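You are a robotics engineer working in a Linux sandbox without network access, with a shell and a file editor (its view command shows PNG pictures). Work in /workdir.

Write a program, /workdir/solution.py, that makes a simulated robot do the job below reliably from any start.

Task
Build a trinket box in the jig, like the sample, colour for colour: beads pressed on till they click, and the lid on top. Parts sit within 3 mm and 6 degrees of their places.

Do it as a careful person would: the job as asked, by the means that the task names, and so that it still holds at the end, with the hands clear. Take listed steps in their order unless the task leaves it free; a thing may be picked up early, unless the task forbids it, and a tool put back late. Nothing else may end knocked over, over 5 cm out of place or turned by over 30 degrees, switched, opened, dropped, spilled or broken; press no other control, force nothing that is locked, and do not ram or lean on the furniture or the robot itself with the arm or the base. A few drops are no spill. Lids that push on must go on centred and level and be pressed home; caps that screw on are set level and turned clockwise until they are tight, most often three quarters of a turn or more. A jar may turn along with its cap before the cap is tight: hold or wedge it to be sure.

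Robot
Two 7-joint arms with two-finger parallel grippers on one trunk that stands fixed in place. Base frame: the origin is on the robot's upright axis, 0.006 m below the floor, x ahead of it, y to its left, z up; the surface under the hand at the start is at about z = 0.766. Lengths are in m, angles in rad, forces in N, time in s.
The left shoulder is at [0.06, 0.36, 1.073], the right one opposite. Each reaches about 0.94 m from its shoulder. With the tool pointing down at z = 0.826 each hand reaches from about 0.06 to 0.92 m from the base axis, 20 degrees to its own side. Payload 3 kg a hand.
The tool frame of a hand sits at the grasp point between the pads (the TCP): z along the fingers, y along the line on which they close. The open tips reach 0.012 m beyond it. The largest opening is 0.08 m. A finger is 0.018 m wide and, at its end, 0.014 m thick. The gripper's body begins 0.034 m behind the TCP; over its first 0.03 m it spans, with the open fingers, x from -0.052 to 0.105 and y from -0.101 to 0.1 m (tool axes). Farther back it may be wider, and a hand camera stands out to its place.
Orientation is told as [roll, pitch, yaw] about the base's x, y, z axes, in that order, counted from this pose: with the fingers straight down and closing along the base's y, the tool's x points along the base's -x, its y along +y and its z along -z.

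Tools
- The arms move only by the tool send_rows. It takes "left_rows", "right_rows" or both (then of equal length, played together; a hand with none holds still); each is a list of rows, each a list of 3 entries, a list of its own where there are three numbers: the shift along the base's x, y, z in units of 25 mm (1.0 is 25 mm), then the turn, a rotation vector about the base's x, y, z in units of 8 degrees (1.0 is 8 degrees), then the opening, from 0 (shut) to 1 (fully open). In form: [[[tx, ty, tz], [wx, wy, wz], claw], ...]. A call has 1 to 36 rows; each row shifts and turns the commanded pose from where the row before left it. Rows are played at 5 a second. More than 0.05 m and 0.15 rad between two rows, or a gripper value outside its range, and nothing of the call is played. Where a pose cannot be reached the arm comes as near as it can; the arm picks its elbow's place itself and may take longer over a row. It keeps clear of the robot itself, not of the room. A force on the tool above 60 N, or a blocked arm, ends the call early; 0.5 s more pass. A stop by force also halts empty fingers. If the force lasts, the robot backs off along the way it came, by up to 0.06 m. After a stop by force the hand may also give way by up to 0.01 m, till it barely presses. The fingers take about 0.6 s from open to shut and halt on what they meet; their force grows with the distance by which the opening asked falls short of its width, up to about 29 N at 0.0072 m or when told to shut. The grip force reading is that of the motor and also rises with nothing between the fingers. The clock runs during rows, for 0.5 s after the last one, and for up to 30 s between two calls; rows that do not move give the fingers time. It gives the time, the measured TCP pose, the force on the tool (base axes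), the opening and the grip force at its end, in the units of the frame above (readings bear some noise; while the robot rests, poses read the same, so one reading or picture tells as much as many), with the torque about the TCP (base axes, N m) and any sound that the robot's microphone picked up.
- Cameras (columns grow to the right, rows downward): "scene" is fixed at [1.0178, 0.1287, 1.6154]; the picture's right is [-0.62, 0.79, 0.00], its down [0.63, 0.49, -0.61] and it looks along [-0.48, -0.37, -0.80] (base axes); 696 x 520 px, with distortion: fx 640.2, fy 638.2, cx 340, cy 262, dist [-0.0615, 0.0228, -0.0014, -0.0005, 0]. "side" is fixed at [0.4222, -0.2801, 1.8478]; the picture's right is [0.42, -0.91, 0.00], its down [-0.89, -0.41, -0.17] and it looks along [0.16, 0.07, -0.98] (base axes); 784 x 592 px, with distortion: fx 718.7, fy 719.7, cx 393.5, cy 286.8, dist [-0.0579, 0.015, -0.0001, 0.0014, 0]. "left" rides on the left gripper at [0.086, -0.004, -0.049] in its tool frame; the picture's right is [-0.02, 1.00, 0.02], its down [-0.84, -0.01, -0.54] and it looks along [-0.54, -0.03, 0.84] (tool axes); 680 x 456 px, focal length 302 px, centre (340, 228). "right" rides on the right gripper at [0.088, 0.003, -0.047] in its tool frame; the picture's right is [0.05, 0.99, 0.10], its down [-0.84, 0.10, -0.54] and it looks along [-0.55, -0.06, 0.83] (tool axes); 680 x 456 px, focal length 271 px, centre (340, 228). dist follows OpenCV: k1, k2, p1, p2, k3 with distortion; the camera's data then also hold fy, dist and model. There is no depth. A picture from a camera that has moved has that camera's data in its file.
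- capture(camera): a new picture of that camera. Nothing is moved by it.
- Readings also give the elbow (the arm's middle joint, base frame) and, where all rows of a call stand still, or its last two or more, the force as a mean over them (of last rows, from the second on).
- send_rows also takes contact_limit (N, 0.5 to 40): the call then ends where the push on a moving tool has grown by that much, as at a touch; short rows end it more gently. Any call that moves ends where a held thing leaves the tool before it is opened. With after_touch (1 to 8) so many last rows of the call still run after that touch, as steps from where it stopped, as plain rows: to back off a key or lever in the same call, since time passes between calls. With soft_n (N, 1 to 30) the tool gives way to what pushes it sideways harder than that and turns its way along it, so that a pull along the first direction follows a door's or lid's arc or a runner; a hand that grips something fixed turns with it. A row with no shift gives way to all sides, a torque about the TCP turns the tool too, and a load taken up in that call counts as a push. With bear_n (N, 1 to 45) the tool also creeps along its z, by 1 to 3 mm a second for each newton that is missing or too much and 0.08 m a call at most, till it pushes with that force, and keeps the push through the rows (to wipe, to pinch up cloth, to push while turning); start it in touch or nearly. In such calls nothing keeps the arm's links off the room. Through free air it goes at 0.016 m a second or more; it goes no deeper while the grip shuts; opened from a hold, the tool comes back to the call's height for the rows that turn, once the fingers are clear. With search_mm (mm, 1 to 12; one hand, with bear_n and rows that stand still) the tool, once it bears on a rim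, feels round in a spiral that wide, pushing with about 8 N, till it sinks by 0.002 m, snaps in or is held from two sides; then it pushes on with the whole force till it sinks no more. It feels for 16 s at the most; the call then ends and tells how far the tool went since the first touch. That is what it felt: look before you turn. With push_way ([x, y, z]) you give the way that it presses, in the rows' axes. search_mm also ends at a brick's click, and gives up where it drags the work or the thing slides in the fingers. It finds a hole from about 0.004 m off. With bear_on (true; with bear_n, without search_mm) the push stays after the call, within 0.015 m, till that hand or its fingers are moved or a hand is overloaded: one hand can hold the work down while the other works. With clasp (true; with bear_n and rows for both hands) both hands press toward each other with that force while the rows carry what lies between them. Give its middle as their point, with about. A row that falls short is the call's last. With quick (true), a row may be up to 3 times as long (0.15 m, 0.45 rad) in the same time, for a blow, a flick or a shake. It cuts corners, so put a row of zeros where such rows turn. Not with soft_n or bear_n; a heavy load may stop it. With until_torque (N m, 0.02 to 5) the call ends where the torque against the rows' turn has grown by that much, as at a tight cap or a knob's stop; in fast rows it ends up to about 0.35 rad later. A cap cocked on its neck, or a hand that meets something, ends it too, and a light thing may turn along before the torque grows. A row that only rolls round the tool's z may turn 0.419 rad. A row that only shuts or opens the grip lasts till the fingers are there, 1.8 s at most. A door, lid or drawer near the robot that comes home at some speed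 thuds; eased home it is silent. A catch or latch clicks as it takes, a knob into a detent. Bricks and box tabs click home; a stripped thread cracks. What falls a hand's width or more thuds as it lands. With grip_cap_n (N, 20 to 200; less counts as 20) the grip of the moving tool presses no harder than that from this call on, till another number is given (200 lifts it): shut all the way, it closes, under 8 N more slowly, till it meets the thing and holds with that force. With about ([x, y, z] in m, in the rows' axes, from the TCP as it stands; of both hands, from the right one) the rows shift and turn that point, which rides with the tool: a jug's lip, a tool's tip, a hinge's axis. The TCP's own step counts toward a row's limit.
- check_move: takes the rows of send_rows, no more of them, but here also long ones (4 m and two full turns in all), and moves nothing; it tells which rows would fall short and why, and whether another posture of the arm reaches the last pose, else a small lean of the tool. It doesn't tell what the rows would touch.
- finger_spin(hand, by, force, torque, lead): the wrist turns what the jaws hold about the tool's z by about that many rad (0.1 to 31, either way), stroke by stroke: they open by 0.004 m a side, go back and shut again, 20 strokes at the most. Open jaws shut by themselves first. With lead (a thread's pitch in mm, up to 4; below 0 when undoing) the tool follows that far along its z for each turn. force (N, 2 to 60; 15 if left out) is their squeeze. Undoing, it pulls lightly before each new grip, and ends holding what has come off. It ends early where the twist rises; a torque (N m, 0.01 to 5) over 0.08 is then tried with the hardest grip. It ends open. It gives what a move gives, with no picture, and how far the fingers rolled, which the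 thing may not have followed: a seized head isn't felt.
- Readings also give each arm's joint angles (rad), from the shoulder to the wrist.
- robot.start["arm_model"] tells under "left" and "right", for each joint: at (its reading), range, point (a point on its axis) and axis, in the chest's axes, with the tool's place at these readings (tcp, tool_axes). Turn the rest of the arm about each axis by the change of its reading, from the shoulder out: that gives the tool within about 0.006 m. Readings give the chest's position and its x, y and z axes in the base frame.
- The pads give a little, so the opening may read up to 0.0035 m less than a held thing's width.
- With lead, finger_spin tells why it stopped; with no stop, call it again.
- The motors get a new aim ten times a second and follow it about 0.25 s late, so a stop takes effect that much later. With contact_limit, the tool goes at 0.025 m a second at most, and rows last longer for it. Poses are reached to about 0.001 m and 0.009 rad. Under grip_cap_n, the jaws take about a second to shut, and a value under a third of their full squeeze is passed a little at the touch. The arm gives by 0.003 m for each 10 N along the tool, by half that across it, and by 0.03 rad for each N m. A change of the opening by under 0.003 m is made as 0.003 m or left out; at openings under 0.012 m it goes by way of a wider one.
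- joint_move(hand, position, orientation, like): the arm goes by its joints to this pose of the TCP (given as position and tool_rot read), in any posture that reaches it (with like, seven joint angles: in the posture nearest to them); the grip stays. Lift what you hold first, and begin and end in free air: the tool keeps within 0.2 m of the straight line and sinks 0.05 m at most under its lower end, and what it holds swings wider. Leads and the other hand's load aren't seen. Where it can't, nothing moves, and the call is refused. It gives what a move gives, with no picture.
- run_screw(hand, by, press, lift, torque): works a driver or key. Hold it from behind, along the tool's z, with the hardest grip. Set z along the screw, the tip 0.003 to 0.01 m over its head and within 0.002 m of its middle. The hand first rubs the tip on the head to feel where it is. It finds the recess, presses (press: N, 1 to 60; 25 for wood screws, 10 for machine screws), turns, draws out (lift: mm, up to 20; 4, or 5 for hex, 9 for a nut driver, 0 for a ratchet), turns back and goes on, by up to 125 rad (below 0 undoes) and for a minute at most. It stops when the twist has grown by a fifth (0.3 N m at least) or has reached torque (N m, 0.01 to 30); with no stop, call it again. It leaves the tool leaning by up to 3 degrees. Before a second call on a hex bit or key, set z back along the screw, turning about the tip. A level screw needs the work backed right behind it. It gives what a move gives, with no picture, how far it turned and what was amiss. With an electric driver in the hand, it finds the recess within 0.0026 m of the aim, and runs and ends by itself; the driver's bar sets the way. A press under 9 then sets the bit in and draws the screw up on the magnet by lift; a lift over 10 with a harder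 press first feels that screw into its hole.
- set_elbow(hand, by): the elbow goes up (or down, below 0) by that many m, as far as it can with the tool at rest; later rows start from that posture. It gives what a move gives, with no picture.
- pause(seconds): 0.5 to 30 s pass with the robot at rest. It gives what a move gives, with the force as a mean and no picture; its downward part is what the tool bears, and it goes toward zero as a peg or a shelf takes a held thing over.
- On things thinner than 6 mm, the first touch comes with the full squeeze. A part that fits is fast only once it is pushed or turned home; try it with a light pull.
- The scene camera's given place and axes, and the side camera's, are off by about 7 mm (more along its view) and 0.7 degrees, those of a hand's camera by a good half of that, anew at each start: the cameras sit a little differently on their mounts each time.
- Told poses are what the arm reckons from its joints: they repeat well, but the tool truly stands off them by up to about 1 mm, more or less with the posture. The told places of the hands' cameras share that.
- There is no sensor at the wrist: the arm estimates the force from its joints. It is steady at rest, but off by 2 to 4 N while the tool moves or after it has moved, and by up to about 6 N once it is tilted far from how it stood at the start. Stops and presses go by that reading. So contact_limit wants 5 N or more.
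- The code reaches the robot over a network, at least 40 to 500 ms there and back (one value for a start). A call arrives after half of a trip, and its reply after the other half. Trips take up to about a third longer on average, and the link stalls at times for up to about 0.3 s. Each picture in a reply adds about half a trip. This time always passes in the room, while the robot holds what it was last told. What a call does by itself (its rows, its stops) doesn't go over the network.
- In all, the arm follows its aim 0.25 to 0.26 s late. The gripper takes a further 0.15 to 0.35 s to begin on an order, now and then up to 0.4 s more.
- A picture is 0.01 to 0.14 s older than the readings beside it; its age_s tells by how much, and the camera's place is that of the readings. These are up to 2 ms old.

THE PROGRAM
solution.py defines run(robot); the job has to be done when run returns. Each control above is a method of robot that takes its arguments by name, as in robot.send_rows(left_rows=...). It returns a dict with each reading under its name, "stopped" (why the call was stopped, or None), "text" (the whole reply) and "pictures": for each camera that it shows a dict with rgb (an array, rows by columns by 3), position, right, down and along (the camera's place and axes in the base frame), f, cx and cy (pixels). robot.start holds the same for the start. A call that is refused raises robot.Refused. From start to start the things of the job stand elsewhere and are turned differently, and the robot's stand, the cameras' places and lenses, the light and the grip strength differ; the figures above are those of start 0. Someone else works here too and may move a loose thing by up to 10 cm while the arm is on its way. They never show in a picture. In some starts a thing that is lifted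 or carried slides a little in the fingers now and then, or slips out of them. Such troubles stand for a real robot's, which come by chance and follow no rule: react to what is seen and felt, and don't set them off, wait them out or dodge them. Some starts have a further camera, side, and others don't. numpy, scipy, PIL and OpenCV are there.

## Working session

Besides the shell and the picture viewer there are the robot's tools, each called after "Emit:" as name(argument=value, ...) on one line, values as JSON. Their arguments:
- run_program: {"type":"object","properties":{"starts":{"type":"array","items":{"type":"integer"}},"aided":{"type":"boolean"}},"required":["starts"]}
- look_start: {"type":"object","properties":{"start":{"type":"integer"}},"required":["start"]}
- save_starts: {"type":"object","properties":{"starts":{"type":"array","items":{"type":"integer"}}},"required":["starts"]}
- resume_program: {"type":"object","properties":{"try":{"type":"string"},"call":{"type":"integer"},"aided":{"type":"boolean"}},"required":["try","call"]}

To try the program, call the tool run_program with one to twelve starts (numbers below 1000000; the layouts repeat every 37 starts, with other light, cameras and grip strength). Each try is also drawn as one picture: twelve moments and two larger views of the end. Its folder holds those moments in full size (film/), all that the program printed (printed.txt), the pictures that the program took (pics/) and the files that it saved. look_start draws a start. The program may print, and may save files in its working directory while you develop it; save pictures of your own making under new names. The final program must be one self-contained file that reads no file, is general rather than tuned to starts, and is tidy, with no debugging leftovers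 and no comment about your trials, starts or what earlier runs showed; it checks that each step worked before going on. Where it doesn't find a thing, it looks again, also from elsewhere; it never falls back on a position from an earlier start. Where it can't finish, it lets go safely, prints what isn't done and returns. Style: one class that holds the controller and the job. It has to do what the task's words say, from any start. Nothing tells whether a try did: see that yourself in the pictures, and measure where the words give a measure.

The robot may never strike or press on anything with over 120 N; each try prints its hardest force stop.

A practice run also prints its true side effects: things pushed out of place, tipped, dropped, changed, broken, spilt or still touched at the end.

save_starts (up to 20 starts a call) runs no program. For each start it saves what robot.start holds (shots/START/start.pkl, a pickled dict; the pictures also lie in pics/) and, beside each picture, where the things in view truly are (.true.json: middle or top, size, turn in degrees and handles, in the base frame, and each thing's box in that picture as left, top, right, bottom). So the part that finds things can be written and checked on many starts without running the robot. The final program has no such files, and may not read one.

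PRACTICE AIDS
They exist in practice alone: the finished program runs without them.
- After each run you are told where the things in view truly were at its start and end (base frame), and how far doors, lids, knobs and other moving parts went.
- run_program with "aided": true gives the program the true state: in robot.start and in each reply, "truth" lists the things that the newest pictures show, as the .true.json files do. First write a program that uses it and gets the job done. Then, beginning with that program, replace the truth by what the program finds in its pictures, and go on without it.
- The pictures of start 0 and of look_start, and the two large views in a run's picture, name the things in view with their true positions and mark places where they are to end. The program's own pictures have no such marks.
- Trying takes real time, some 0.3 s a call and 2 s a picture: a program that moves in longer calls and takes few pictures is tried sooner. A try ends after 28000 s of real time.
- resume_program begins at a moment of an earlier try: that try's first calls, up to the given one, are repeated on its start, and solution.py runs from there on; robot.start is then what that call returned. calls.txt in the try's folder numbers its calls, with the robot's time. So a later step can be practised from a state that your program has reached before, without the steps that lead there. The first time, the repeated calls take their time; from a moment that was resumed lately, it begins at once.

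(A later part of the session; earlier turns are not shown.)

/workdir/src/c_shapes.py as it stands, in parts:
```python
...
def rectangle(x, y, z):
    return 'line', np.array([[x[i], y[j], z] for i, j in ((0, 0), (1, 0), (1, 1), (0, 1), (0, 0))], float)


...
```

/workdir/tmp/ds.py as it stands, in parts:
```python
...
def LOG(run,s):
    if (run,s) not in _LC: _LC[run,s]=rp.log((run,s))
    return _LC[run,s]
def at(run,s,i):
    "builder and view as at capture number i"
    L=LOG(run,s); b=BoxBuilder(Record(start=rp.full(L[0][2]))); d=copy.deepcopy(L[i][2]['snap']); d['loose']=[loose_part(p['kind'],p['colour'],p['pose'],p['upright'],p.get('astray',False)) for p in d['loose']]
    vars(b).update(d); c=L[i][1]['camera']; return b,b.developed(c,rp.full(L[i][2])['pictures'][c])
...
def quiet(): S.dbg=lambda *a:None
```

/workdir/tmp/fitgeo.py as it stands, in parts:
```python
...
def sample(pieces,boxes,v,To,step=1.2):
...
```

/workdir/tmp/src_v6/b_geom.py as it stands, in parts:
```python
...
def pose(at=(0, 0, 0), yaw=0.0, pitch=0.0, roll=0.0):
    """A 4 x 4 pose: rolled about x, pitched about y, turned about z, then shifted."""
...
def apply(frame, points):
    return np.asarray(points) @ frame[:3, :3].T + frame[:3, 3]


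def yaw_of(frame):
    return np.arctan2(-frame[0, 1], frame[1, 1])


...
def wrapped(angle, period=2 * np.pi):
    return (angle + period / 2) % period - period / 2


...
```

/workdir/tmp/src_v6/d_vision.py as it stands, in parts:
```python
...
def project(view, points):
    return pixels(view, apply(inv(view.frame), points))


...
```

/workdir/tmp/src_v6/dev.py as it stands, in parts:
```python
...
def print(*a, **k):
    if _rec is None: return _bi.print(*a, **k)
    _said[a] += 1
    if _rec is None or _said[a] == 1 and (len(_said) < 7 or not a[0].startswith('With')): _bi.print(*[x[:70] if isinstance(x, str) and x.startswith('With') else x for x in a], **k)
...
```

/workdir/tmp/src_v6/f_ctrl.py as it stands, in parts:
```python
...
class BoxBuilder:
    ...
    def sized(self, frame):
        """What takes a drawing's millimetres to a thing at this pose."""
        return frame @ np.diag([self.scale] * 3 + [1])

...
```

View /workdir/tmp/m.png

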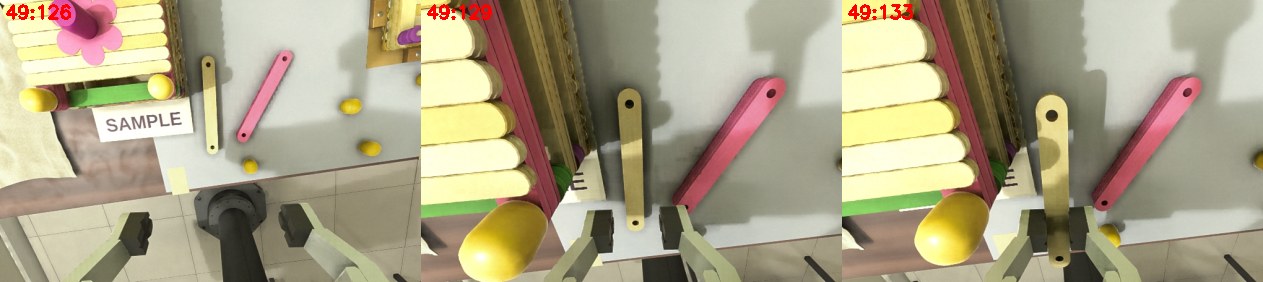

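```bash
cd /workdir/tmp; python3 - <<'E'
from ds import *
quiet(); ims=[]
for r,s,i in ((20,49,126),(21,58,0),(21,77,0)):
    L=LOG(r,s); i=i or [j for j,c in enumerate(L) if 'snap' in c[2] and c[2]['snap']['sample'] is not None][0]
    b,v=at(r,s,i); im=v.rgb.astype(np.uint8).copy()
    P=project(v,apply(b.sized(pose(b.sample[:3,3],wrapped(yaw_of(b.sample),np.pi))),rectangle((-99,-60),(-54,54),-0.5)[1]))
    cv2.polylines(im,[P.round().astype(np.int32)],True,(255,0,0)); ims.append(cv2.getRectSubPix(im,(300,200),tuple(P.mean(0))))
cv2.imwrite('m.png',np.hstack(ims)[...,::-1]); print('ok')
E
```

```text
ok
```

View /workdir/tmp/m.png

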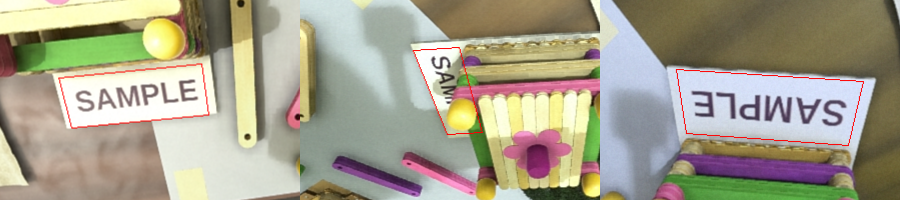

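```bash
cd /workdir && grep -n "label" src/*.py && cat build.sh final.sh && wc -l src/*.py
```

```text
src/c_shapes.py:96:            'label': Record(edges=[], solids=[block((-99, -60), (-54, 54), (-CARD, -0.5))])}
src/i_plan.py:7:        boxes = self.standing(steps) + self.solids('label', pose(self.sample[:3, 3], wrapped(yaw_of(self.sample), np.pi)))
#!/bin/bash
cd /workdir; cat src/[a-z]_*.py > solution.py; for f in "$@"; do cat $f >> solution.py; done; python3 -c "import solution"
#!/bin/bash
cd /workdir; cat src/[a-z]_*.py | grep -vE '^\s*(if share == 1: )?dbg\(|^\s*change = inv\(held.pose\) @ at$' | sed 's/, name=(lean, tip_height, offset, yaw))/)/' > solution.py
python3 -c "import solution"; grep -n "dbg" solution.py; wc -l solution.py
   63 src/a_head.py
   61 src/b_geom.py
  112 src/c_shapes.py
  288 src/d_vision.py
   50 src/dev.py
  151 src/e_arm.py
  227 src/f_ctrl.py
   47 src/g_calib.py
  210 src/h_find.py
  202 src/i_plan.py
  270 src/j_work.py
  187 src/m_job.py
 1868 total
```

```bash
cd /workdir && sed -i "s/block((-99, -60), (-54, 54), (-CARD, -0.5))/block((-100, -60), (-60, 60), (-CARD, -0.5))/" src/c_shapes.py && ./build.sh src/dev.py && cd tmp && cat allplan.sh && (timeout 550 sh allplan.sh 2>&1 | tail -30)
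```

```text
(python3 t8.py $(seq 0 2 24) > a.txt 2>&1 &  python3 t8.py $(seq 1 2 23) > b.txt 2>&1; wait); cat a.txt b.txt | sort -n | python3 -c "
import sys
for l in sys.stdin:
  P=[p.strip() for p in l.split('|') if any(w in p for w in('lay','drag','NO'))]
  if P: print(*l.split()[:3],*P,sep=' | ')"
0 | 8s | 1s | 3:drag c11 l[-114, 12]
3 | 4s | 0s | 1:lay r30 c14
4 | 5s | 1s | 1:lay r38 c11 | 2:lay l0 c8 | 3:lay l20 c10
5 | 8s | 2s | 1:drag c15 l[-47, 18]
6 | 6s | 2s | 5:drag c11 l[8, 24]
8 | 5s | 0s | 7:lay r38 c11
9 | 11s | 3s | 0:lay l0 c9 | 1:lay r30 c11 | 5:drag c10 l[-15, -20]
10 | 7s | 4s | 3:drag c10 l[-11, 22]
11 | 5s | 1s | early lay | 0:drag c27 r[-3, 25] | 1:lay l30 c14 | 5:lay r-15 c8 | 7:drag c10 r[-15, -20]
12 | 5s | 0s | 3:drag c15 l[-78, 17]
13 | 5s | 1s | 1:lay r0 c8 | 3:lay r20 c12 | 7:drag c11 r[-41, -29]
15 | 7s | 2s | 3:lay r-15 c10
16 | 7s | 3s | 7:drag c11 l[-67, -44]
17 | 9s | 1s | 2:lay r-15 c9 | 3:drag c13 l[-114, -12] | 5:lay l0 c7 | 7:drag c10 r[-22, -12]
18 | 14s | 5s | 1:drag c11 l[-80, -1] | 3:lay r0 c13
19 | 9s | 1s | 5:lay r20 c14 | 7:lay l38 c13
20 | 7s | 1s | 5:lay l0 c8 | 6:lay r0 c11 | 7:lay r20 c12
21 | 4s | 1s | 1:lay r-15 c10
23 | 7s | 0s | 5:drag c10 l[-19, -17]
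24 | 4s | 1s | 7:lay l38 c11
```

```bash
cd /workdir && cat src/a_head.py src/b_geom.py src/c_shapes.py src/d_vision.py
```

```text
"""Build the trinket box in the jig: bars on the dowels in the sample's order, beads, lid.

Things are found by colour and measured by fitting their edges in the hand cameras' pictures.
The hand cameras are first calibrated on the jig, which also gives the table's height and the
size of the kit. Lengths are in metres, except in the kit's drawings, which are in millimetres.
"""
from collections import Counter
from itertools import permutations, product
from types import SimpleNamespace as Record

import cv2
import numpy as np
from numpy.linalg import inv, norm
from scipy.ndimage import gaussian_filter1d, maximum_filter1d
from scipy.optimize import least_squares
from scipy.spatial import cKDTree
from scipy.spatial.transform import Rotation

MM = 0.001
DEG = np.pi / 180

# The robot.
SIDE = {'right': -1, 'left': 1}
OTHER = {'right': 'left', 'left': 'right'}
UPPER_ARM, FOREARM = 0.3266, 0.3928
ARM_LENGTH = 0.7185         # shoulder to wrist, nearly stretched
WRIST_OFFSET = 0.088        # wrist to the tool's axis
TOOL_LENGTH = 0.207         # wrist to TCP along that axis
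TWIST_RANGE = (-3.55, 1.98)  # of the last joint, less a margin
REST_POSTURE = [0, -0.6, 0, 2.75, 0, 1.0, 0]
FULL_GAP = 0.08
ROW_SHIFT, ROW_TURN, MAX_ROWS = 0.025, 8 * DEG, 36

# The room.
ROUGH_TABLE = 0.766
WORK_AREA = ((0.36, 1.0), (-0.8, 0.56))
TRAVEL_HEIGHT = 0.135       # of the TCP over the table: clears the dowels and the sample
CARRY_HEIGHT = 0.033        # of a carried part's underside: clears the loose parts
CLUTTER_HEIGHT = 0.085      # taken for whatever stands behind the jig
BACK = 0.172                # from the jig's middle to the table's back part, where things overhang
PAPER = ((-0.175, 0.06), (-0.36, 0.25))     # where parts may be laid down, from the jig's middle

# The way of working.
SIGHT = 1.35                # how far to the side a camera sees things well, in camera heights
TOUCH = 7                   # newtons that end a guarded move
PRESS = 50                  # newtons on a bead at the most
HOVER = 0.004               # of a part over the dowels' tips, where it is lined up
TIP_DEPTH = 0.004           # how far a tilted bar goes onto the dowels
FEELERS = ((0, 0), (0, 0), (1.3, 0), (-1.3, 0), (0, 1.3), (0, -1.3))   # millimetres aside at which a part is tried on
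RELEASE = 0.005             # how much wider than a part the fingers open to let it go
MOST_TRIES = 16             # takings, strokes and looks for one part
DETOUR = 6                  # the cost of laying a part down and taking it anew

# The kit, in millimetres at its nominal size.
COLOURS = ('purple', 'plain', 'green', 'pink')
WALL_STEPS = 2 * len(COLOURS)
BAR_LENGTH, BAR_WIDTH, BAR_HEIGHT = 114, 14.3, 12
HOLE = 48                   # holes from a bar's middle, dowels from the floor's centre lines
FLOOR_TOP, SILL_TOP, WALL_TOP, DOWEL_TOP = 6, 18, 66, 76.3
BOARD = 72                  # half the side of the jig's board
BEAD_RADIUS, BEAD_HEIGHT = 8.7, 17
LID_WIDTH, LID_CLEAT, LID_TOP, KNOB_RADIUS, KNOB_TOP = 74, 5.2, 9.1, 8.6, 30
CARD = 5                    # thickness of what the sample stands on


# ---------------------------------------------------------------- poses

def pose(at=(0, 0, 0), yaw=0.0, pitch=0.0, roll=0.0):
    """A 4 x 4 pose: rolled about x, pitched about y, turned about z, then shifted."""
    (ca, cb, cc), (sa, sb, sc) = np.cos([yaw, pitch, roll]), np.sin([yaw, pitch, roll])
    return np.array([[ca * cb, ca * sb * sc - sa * cc, ca * sb * cc + sa * sc, at[0]],
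                     [sa * cb, sa * sb * sc + ca * cc, sa * sb * cc - ca * sc, at[1]],
                     [-sb, cb * sc, cb * cc, at[2]],
                     [0, 0, 0, 1.0]])


def nudge(step):
    """The pose for a step [x, y, z, roll, pitch, yaw]."""
    return pose(step[:3], step[5], step[4], step[3])


def shifted(frame, by):
    moved = frame.copy()
    moved[:3, 3] += by
    return moved


def raised(frame, by):
    return shifted(frame, (0, 0, by))


def apply(frame, points):
    return np.asarray(points) @ frame[:3, :3].T + frame[:3, 3]


def yaw_of(frame):
    return np.arctan2(-frame[0, 1], frame[1, 1])


def tilt_of(frame):
    return np.arccos(np.clip(frame[2, 2], -1, 1))


def turn_between(a, b):
    return Rotation.from_matrix(b[:3, :3] @ a[:3, :3].T).as_rotvec()


def apart(a, b):
    """Distance of two poses along the table."""
    return norm(a[:2, 3] - b[:2, 3])


def wrapped(angle, period=2 * np.pi):
    return (angle + period / 2) % period - period / 2


def block(x, y, z, frame=np.eye(4)):
    """A box given by its spans in a frame, as (pose of its middle, half sizes)."""
    spans = np.array([x, y, z], float)
    return frame @ pose(spans.mean(1)), np.ptp(spans, axis=1) / 2


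def corners(box, margin=0.0):
    return apply(box[0], (box[1] + margin) * np.array(list(product((-1, 1), repeat=3))))


# ---------------------------------------------------------------- drawings
# A drawing has edges that a camera can see, and solids (boxes) that hide edges and block the hand.
# An edge is a 'line' through its points, or the outline ('hull') of the convex body they span.

def ring(radius, z, stretch=0.0):
    """A closed level circle; with stretch, its two halves are drawn apart along x."""
    angle = (np.arange(25) + 0.5) * 15 * DEG
    return np.c_[radius * np.cos(angle) + stretch * np.sign(np.cos(angle)),
                 radius * np.sin(angle), np.full(25, z)]


def turned(profile):
    return 'hull', np.vstack([ring(radius, z) for radius, z in profile])


def rectangle(x, y, z):
    return 'line', np.array([[x[i], y[j], z] for i, j in ((0, 0), (1, 0), (1, 1), (0, 1), (0, 0))], float)


def assembled(pieces):
    """One drawing from (drawing, pose) pairs."""
    return Record(edges=[(kind, apply(at, points)) for piece, at in pieces for kind, points in piece.edges],
                  solids=[(at @ middle, half) for piece, at in pieces for middle, half in piece.solids])


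def bar_drawing(drilled=True):
    top = ring(BAR_WIDTH / 2, BAR_HEIGHT, (BAR_LENGTH - BAR_WIDTH) / 2)
    edges = [('line', top)]
    if drilled:
        edges += [('hull', np.vstack([top, top * (1, 1, 0)]))]
        edges += [('line', ring(2.55, BAR_HEIGHT) + (x, 0, 0)) for x in (-HOLE, HOLE)] * 3
    return Record(edges=edges, solids=[block((-55.5, 55.5), (-7.1, 7.1), (0, BAR_HEIGHT))])


def bead_drawing():
    profile = [(7.1, 0), (8.2, 2.6), (8.7, 5.5), (8.9, 8.5), (8.7, 12), (8, 14.6), (6.2, 16.7), (4, 17.4)]
    return Record(edges=[turned(profile)], solids=[block((-7, 7), (-7, 7), (0, 15))])


def lid_drawing(held=False):
    """The lid; in the hand, the lower edges of its sticks show too."""
    half, end = LID_WIDTH / 2, 54 if held else 56
    edges = [turned([(8.3, LID_TOP), (8.8, 26), (7.3, KNOB_TOP)])]
    for z in (LID_TOP, 5.5) if held else (LID_TOP,):
        tip = np.roll(ring(4.7, z, 52.3)[:24], 5, axis=0)[:10]
        edges += [('line', np.array([[-52, y, z], [52, y, z]])) for y in (-half, half)]
        edges += [('line', tip * (side, 1, 1) + (0, (stick - 3.5) * 9.14, 0)) for stick in range(8) for side in (-1, 1)]
    return Record(edges=edges, solids=[block((-end, end), (-half, half), (0, LID_TOP)),
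                                       block((-6, 6), (-6, 6), (0, KNOB_TOP - 1))])


def floor_drawing():
    """The stick floor with its two sills, which run along x, and its four dowels."""
    seams = [('line', np.array([[x, -40, FLOOR_TOP], [x, 40, FLOOR_TOP]])) for x in (np.arange(10) - 4.5) * 10.22]
    sticks = Record(edges=seams, solids=[block((-56, 56), (-56, 56), (0, FLOOR_TOP))])
    dowel = Record(edges=[turned([(2.3, SILL_TOP), (2.3, 72), (0.85, DOWEL_TOP)])],
                   solids=[block((-1.5, 1.5), (-1.5, 1.5), (0, 72)), block((-0.5, 0.5), (-0.5, 0.5), (72, 76))])
    return assembled([(sticks, pose())]
                     + [(bar_drawing(drilled=False), pose((0, y, FLOOR_TOP))) for y in (-HOLE, HOLE)]
                     + [(dowel, pose((x, y, 0))) for x, y in product((-HOLE, HOLE), repeat=2)])


def jig_drawing():
    span = (-BOARD, BOARD)
    board = Record(edges=[rectangle(span, span, 0.4)], solids=[block(span, span, (0, 0.3))])
    x, y = (58.3, BOARD), (-30.2, 30.2)
    fence = Record(edges=[rectangle(x, y, FLOOR_TOP)], solids=[block(x, y, (0, FLOOR_TOP))])
    return assembled([(board, pose())] + [(fence, pose(yaw=side * np.pi / 2)) for side in range(4)])


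def bar_seat(layer, side):
    """Where a bar belongs on the floor; the lowest layer lies across the sills."""
    return pose(yaw=(layer + 1) % 2 * np.pi / 2) @ pose((0, side * HOLE, SILL_TOP + layer * BAR_HEIGHT))


BEAD_SEATS = [pose((x, y, WALL_TOP)) for x, y in product((HOLE, -HOLE), repeat=2)]
LID_SEAT = pose((0, 0, WALL_TOP - LID_CLEAT), np.pi / 2)


def sample_drawing():
    walls = Record(edges=[], solids=[block((-56, 56), (-56, 56), (0, WALL_TOP - 1)), block((-60, 60), (-60, 60), (-CARD, 3))])
    return assembled([(walls, pose()), (lid_drawing(), LID_SEAT)] + [(bead_drawing(), seat) for seat in BEAD_SEATS])


def edgewise_bar_drawing():
    bar = bar_drawing()
    return assembled([(Record(edges=bar.edges[1:2], solids=bar.solids), pose((0, BAR_HEIGHT / 2, BAR_WIDTH / 2), roll=np.pi / 2))])


LYING = pose((-BEAD_HEIGHT / 2, 0, BEAD_RADIUS), pitch=np.pi / 2)
DRAWINGS = {'bar': bar_drawing(), 'bead': bead_drawing(), 'lid': lid_drawing(), 'held lid': lid_drawing(held=True),
            'edgewise bar': edgewise_bar_drawing(), 'lying bead': assembled([(bead_drawing(), LYING)]),
            'floor': floor_drawing(), 'jig': jig_drawing(), 'sample': sample_drawing(),
            'label': Record(edges=[], solids=[block((-100, -60), (-60, 60), (-CARD, -0.5))])}


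def finger_blocks(gap):
    """The fingers in the tool's frame: pad, elbow and root of each."""
    steps = ((0.009, 0, 0.014, -0.006, 0.012), (0.01, 0.009, 0.02, -0.014, -0.006), (0.011, 0.012, 0.026, -0.034, -0.014))
    return [block((-half, half), (side * (gap / 2 + inner), side * (gap / 2 + outer)), (back, front))
            for side in (-1, 1) for half, inner, outer, back, front in steps]


HAND_BLOCKS = [block((-0.019, 0.019), (-0.102, 0.102), (-0.06, -0.034)),     # gripper body
               block((-0.028, 0.028), (-0.104, 0.104), (-0.11, -0.055)),
               block((-0.053, -0.02), (-0.018, 0.018), (-0.082, -0.043)),    # box on its back
               block((0.07, 0.117), (-0.022, 0.022), (-0.085, -0.046)),      # camera
               block((0.02, 0.08), (-0.01, 0.01), (-0.1, -0.066)),           # its bracket
               block((-0.05, 0.05), (-0.05, 0.05), (-0.25, -0.1))]           # flange
HAND_CORNERS = np.vstack([corners(box) for box in HAND_BLOCKS + finger_blocks(0)])


# ---------------------------------------------------------------- pictures

def view_of(picture):
    """A picture with its camera's pose and lens."""
    frame = pose(picture['position'])
    frame[:3, :3] = Rotation.from_matrix(np.c_[picture['right'], picture['down'], picture['along']]).as_matrix()
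    rgb = np.asarray(picture['rgb'], np.float32)
    return Record(rgb=rgb, frame=frame, focal=np.array([picture['f'], picture.get('fy', picture['f'])]),
                  centre=np.array([picture['cx'], picture['cy']]), bulge=picture.get('dist', (0, 0))[:2],
                  clear=np.ones(rgb.shape[:2], np.float32), in_front=[])


def pixels(view, in_camera):
    flat = in_camera[..., :2] / np.maximum(in_camera[..., 2:], 0.005)
    square = np.minimum((flat ** 2).sum(-1, keepdims=True), 1)
    return flat * (1 + view.bulge[0] * square + view.bulge[1] * square ** 2) * view.focal + view.centre


def project(view, points):
    return pixels(view, apply(inv(view.frame), points))


def read(image, at):
    """An image's values at a 2-d array of pixel positions; zero outside of it."""
    return cv2.remap(image, at.astype(np.float32), None, cv2.INTER_LINEAR)


def read_at(view, image, points):
    return read(image, project(view, points)[None])[0]


def blanked(view, boxes, margin):
    """The part of a picture that is clear of the hand and of these boxes."""
    mask = view.clear.copy()
    for box in boxes:
        cv2.fillConvexPoly(mask, cv2.convexHull(project(view, corners(box, margin)).round().astype(np.int32)), 0)
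    return mask


def level_grid(area, z, step):
    x, y = np.meshgrid(np.arange(*area[0], step), np.arange(*area[1], step), indexing='ij')
    return np.dstack([x, y, np.full_like(x, z)])


def around(frame, distance):
    return [(middle - distance, middle + distance) for middle in frame[:2, 3]]


def tints(rgb):
    """Redness and yellowness, which hardly depend on brightness."""
    red, green, blue = np.moveaxis(np.log(rgb + 0.06), -1, 0)
    return red - green, (red + green) / 2 - blue


def paper_colour(view, grid):
    """The commonest pale colour at a grid of points: that of the paper on the table."""
    at = project(view, grid)
    seen = read(view.rgb, at)[read(view.clear, at) > 0.99]
    if len(seen) < 200:
        seen = view.rgb[::4, ::4].reshape(-1, 3)
    seen = seen[seen.sum(1) >= np.percentile(seen.sum(1), 35)]
    red, yellow = tints(seen / 200)
    count, reds, yellows = np.histogram2d(red, yellow, 60, [(-0.45, 0.45)] * 2)
    i, j = np.unravel_index(cv2.GaussianBlur(count, (0, 0), 1.5).argmax(), count.shape)
    off = np.hypot(red - reds[i:i + 2].mean(), yellow - yellows[j:j + 2].mean())
    return np.median(seen[off <= max(0.04, off.min())], axis=0)


def sort_colours(view, paper):
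    """Balance a picture on the paper's colour and mark the kit's colours in it."""
    view.balanced = view.rgb / paper.astype(np.float32)
    smooth = cv2.GaussianBlur(view.balanced, (0, 0), 0.8)
    red, yellow = tints(smooth)
    hue, depth = np.arctan2(yellow, red) / DEG, np.hypot(red, yellow)
    ranges = {'red': (-62, 38, 0.17), 'green': (112, 175, 0.3), 'plain': (52, 108, 0.17), 'bead': (68, 104, 0.62)}
    view.colours = {name: ((hue > low) & (hue <= high) & (depth > least)).astype(np.float32)
                    for name, (low, high, least) in ranges.items()}
    view.colours['paper'] = ((depth < 0.14) & (smooth.mean(2) > 0.45)).astype(np.float32)


def pinkness(balanced):
    """Above zero for pink and below it for purple, also where a picture is too bright."""
    red, green, blue = np.moveaxis(np.log(balanced + 0.06), -1, 0)
    return green - blue + 1.5 * (red - blue) + 0.33


# ---------------------------------------------------------------- finding by colour

def patch(length, width, at=(0, 0)):
    """Points that fill a rectangle."""
    x, y = np.meshgrid(np.arange(0.5, length) - length / 2, np.arange(0.5, width) - width / 2)
    return np.c_[x.ravel(), y.ravel()] + at


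def disc(outer, inner=0, at=(0, 0)):
    points = patch(2 * outer, 2 * outer)
    return points[(norm(points, axis=1) < outer) & (norm(points, axis=1) >= inner)] + at


def both_sides(points):
    return np.vstack([points, -points])


def at_height(points, z):
    return np.c_[points, np.full(len(points), z)]


def bar_pattern(colour):
    """A pattern lists (colour, points, weight): where a thing seen from above has a colour, and where not."""
    return [(colour, patch(108, 10), 1), (colour, both_sides(patch(100, 5, (0, 14))), -0.45),
            (colour, both_sides(patch(8, 12, (63, 0))), -0.25)]


BEAD_PATTERN = [('bead', disc(7), 0.6), ('bead', disc(17, 12), -0.6), ('plain', disc(7), 0.4), ('plain', disc(17, 12), -0.4)]
LID_PATTERN = [('red', disc(21), 0.5), ('plain', both_sides(patch(26, 70, (42, 0))), 0.5),
               ('plain', both_sides(patch(110, 8, (0, 44))), -0.2), ('plain', both_sides(patch(8, 70, (64, 0))), -0.2)]
SAMPLE_PATTERN = [('red', disc(21), 0.35), ('plain', both_sides(patch(26, 70, (42, 0))), 0.2),
                  ('bead', np.vstack([disc(6, at=seat[:2, 3]) for seat in BEAD_SEATS]), 0.45),
                  ('bead', both_sides(patch(60, 10, (0, HOLE))), -0.3)]
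JIG_PATTERN = [('plain', patch(140, 140), 0.5), ('red', disc(25), -1),
               ('plain', both_sides(np.vstack([patch(140, 10, (0, 66)), patch(10, 140, (66, 0))])), 0.5),
               ('plain', both_sides(np.vstack([patch(160, 10, (0, 79)), patch(10, 160, (79, 0))])), -1)]

# For each kind and tone: the pattern, its height, the step of its turns, the room that one takes, and how many there are.
SOUGHT = {('lid', None): (LID_PATTERN, LID_TOP, 6, (70, 50), 1),
          ('bar', 'red'): (bar_pattern('red'), 7, 4, (80, 11), 4),
          ('bar', 'green'): (bar_pattern('green'), 7, 4, (80, 11), 2),
          ('bar', 'plain'): (bar_pattern('plain'), 7, 4, (80, 11), 2),
          ('bead', None): (BEAD_PATTERN, 9, 180, (13, 13), 4)}


def tone_of(colour):
    return 'red' if colour in ('pink', 'purple') else colour


def match(view, pattern, area, z, scale, yaws, mask=None, step=2 * MM):
    """How well a pattern fits at each place of a level area: the places, scores and best turns."""
    grid = level_grid(area, z, step)
    at = project(view, grid)
    mask = view.clear if mask is None else mask
    maps = {colour: read(view.colours[colour] * mask, at) for colour, _, _ in pattern}
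    half = int(max(norm(points, axis=1).max() for _, points, _ in pattern) * scale / step) + 2
    scores = []
    for yaw in yaws:
        kernels = {colour: np.zeros((2 * half + 1,) * 2, np.float32) for colour in maps}
        for colour, points, weight in pattern:
            cells = np.round(points @ pose(yaw=yaw)[:2, :2].T * scale / step).astype(int) + half
            np.add.at(kernels[colour], tuple(cells.T), weight / len(points))
        scores.append(sum(cv2.filter2D(maps[colour], -1, kernels[colour], borderType=cv2.BORDER_CONSTANT)
                          for colour in maps))
    return grid, np.max(scores, 0), np.asarray(yaws)[np.argmax(scores, 0)]


def peaks(matched, least, spacing, most):
    """The best matches as (score, pose); none lies within another's spacing (along it, across it)."""
    grid, score, yaw = matched
    found = []
    while len(found) < most and score.max() > least:
        best = np.unravel_index(score.argmax(), score.shape)
        found.append((float(score[best]), pose(grid[best], yaw[best])))
        score = np.where((abs(apply(inv(found[-1][1]), grid)[..., :2]) < spacing).all(-1), 0, score)
    return found


def match_in_space(views, masks, pattern, scale, seeds, spread):
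    """The score and pose at which a pattern fits several pictures best: a random search from some level poses."""
    chance = np.random.default_rng(0)
    terms = [(view, cv2.GaussianBlur(view.colours[colour] * mask, (0, 0), 2), chance.permutation(points)[:60] * scale, weight)
             for (view, mask), (colour, points, weight) in product(zip(views, masks), pattern)]
    best = np.array([[*seed[:3, 3], yaw_of(seed), 0, 0] for seed in seeds])
    for width in np.geomspace(1, 0.05, 16):
        tries = np.vstack([best] + [best + chance.normal(size=best.shape) * spread * width for _ in range(40)])
        axes = Rotation.from_euler('ZYX', tries[:, 3:]).as_matrix().transpose(0, 2, 1)[:, :2]
        score = sum(weight * read(image, project(view, tries[:, None, :3] + points @ axes)).mean(1)
                    for view, image, points, weight in terms) / len(views)
        best = tries[np.argsort(-score)[:25]]
    return score.max(), pose(best[0, :3], *best[0, 3:])


# ---------------------------------------------------------------- measuring by edges

def hidden_by(boxes, points, eye, slack):
    """Which points have one of the boxes between them and the eye, farther off than slack."""
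    hidden = np.zeros(len(points), bool)
    for middle, half in boxes:
        into = inv(middle)
        start = apply(into, points)
        way = apply(into, eye) - start
        way = way / norm(way, axis=1, keepdims=True) + 1e-12
        a, b = (-half - start) / way, (half - start) / way
        hidden |= np.maximum(np.minimum(a, b).max(1), slack) < np.maximum(a, b).min(1)
    return hidden


def visible_edges(view, drawing, to_camera, spacing):
    """Points along the edges that the camera sees, and the edges' directions in the picture."""
    points, ahead = [], []
    for kind, line in drawing.edges:
        if kind == 'hull':
            hull = cv2.convexHull(pixels(view, apply(to_camera, line)).astype(np.float32), returnPoints=False)
            line = line[np.append(hull, hull[0])]
        run = np.r_[0, np.cumsum(norm(np.diff(line, axis=0), axis=1))]
        stops = np.arange(spacing / 2, run[-1] - 0.05, spacing)
        for out, at in ((points, stops), (ahead, stops + 0.05)):
            out.append(np.column_stack([np.interp(at, run, column) for column in line.T]))
    points, ahead = np.vstack(points), np.vstack(ahead)
    in_camera = apply(to_camera, points)
    at = pixels(view, in_camera)
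    keep = ((at > 4) & (at < np.array(view.clear.shape[::-1]) - 5)).all(1)
    keep &= ~hidden_by(view.in_front, in_camera, np.zeros(3), 0)
    if len(drawing.solids) > 1:
        keep &= ~hidden_by(drawing.solids, points, inv(to_camera)[:3, 3], 0.8)
    along = pixels(view, apply(to_camera, ahead[keep])) - at[keep]
    return points[keep], along / (norm(along, axis=1, keepdims=True) + 1e-12)


def edge_profiles(shots, x, spread, offsets, spacing):
    """For each edge point: how it moves across its edge with the unknowns, and the contrast along that way."""
    slopes, contrasts = [np.zeros((0, len(x)))], [np.zeros((0, len(offsets)))]
    for view, drawing, place in shots:
        points, along = visible_edges(view, drawing, place(x), spacing)
        if not len(points):
            continue
        at = pixels(view, apply(place(x), points))
        across = along[:, ::-1] * (-1, 1)
        slopes.append(np.column_stack([((pixels(view, apply(place(x + step), points)) - at) * across).sum(1) * 100
                                       for step in np.diag(spread) / 100]))
        line = at[:, None] + across[:, None] * offsets[:, None]
        line = np.clip(line, 1, np.array(view.clear.shape[::-1]) - 2)
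        colour = sum(read(view.balanced, line + side * along[:, None]) for side in (-1, 0, 1)) / 3
        change = gaussian_filter1d(colour, 1.3, axis=1, order=1) / (offsets[1] - offsets[0])
        contrasts.append(norm(change - 0.5 * change.mean(2, keepdims=True), axis=2))
    return np.vstack(slopes), np.vstack(contrasts)


def edginess(contrast):
    return contrast ** 2 / (contrast ** 2 + 0.025 ** 2)


def search_step(slope, contrast, offsets):
    """The step, in spreads, that lays the most points on edges: a random search that narrows down."""
    chance = np.random.default_rng(0)
    some = chance.permutation(len(slope))[:500]
    slope, strength = slope[some], np.sqrt(np.minimum(contrast[some], 0.15))
    tries = chance.normal(size=(1500, slope.shape[1]))
    for _ in range(5):
        shift = (tries @ slope.T - offsets[0]) / (offsets[1] - offsets[0])
        blurred = gaussian_filter1d(strength, max(1.0, 0.2 * np.median(shift.std(0))), axis=1)
        score = blurred[np.arange(len(slope)), np.clip(shift.round().astype(int), 0, len(offsets) - 1)].mean(1)
        best = tries[np.argsort(-score * (1 - 0.002 * (tries ** 2).sum(1)))[:30]]
        tries = np.repeat(best, 20, axis=0) + chance.normal(size=(600, 30)) @ (best - best.mean(0)) * 0.08
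    return best[:5].mean(0)


def fit(shots, spread, search=10, spacing=1.5):
    """Find the unknowns that lay drawings on the edges in pictures.

    A shot is (view, drawing, place), where place(unknowns) takes the drawing into the camera's frame.
    The unknowns are expected near zero, within their spread. Edges are first sought `search` pixels wide.
    Gives the unknowns and the share of the drawings' edges that was found.
    """
    spread = np.asarray(spread, float)
    x = np.zeros(len(spread))
    if search:
        offsets = np.arange(-search, search + 0.1, 0.5)
        slope, contrast = edge_profiles(shots, x, spread, offsets, spacing)
        if len(slope) < 12:
            return x, 0.0
        x = search_step(slope, contrast, offsets) * spread
    offsets = np.arange(-5, 5.1, 0.5)
    for reach in (3, 2, 1.5, 1.5):
        slope, contrast = edge_profiles(shots, x, spread, offsets, spacing)
        if len(slope) < 12:
            return x, 0.0
        before, here, after = contrast[:, :-2], contrast[:, 1:-1], contrast[:, 2:]
        merit = here * (here >= before) * (here > after) * np.exp(-(offsets[1:-1] / reach) ** 2)
        pick = np.arange(len(slope)), merit.argmax(1)
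        bend = np.minimum(before[pick] - 2 * here[pick] + after[pick], -1e-9)
        found = offsets[1:-1][pick[1]] + 0.25 * np.clip((before[pick] - after[pick]) / bend, -1, 1)
        step = np.zeros(len(x))
        for _ in range(6):
            weight = 0.5 * edginess(here[pick]) / (1 + ((slope @ step - found) * 2 / reach) ** 2) ** 2
            step = np.linalg.solve(slope.T @ (slope * weight[:, None]) + np.eye(len(x)),
                                   slope.T @ (weight * found) - x / spread)
        x = x + step * spread
    return x, float(np.mean(edginess(here[pick]) * (abs(slope @ step - found) < 1)))
```

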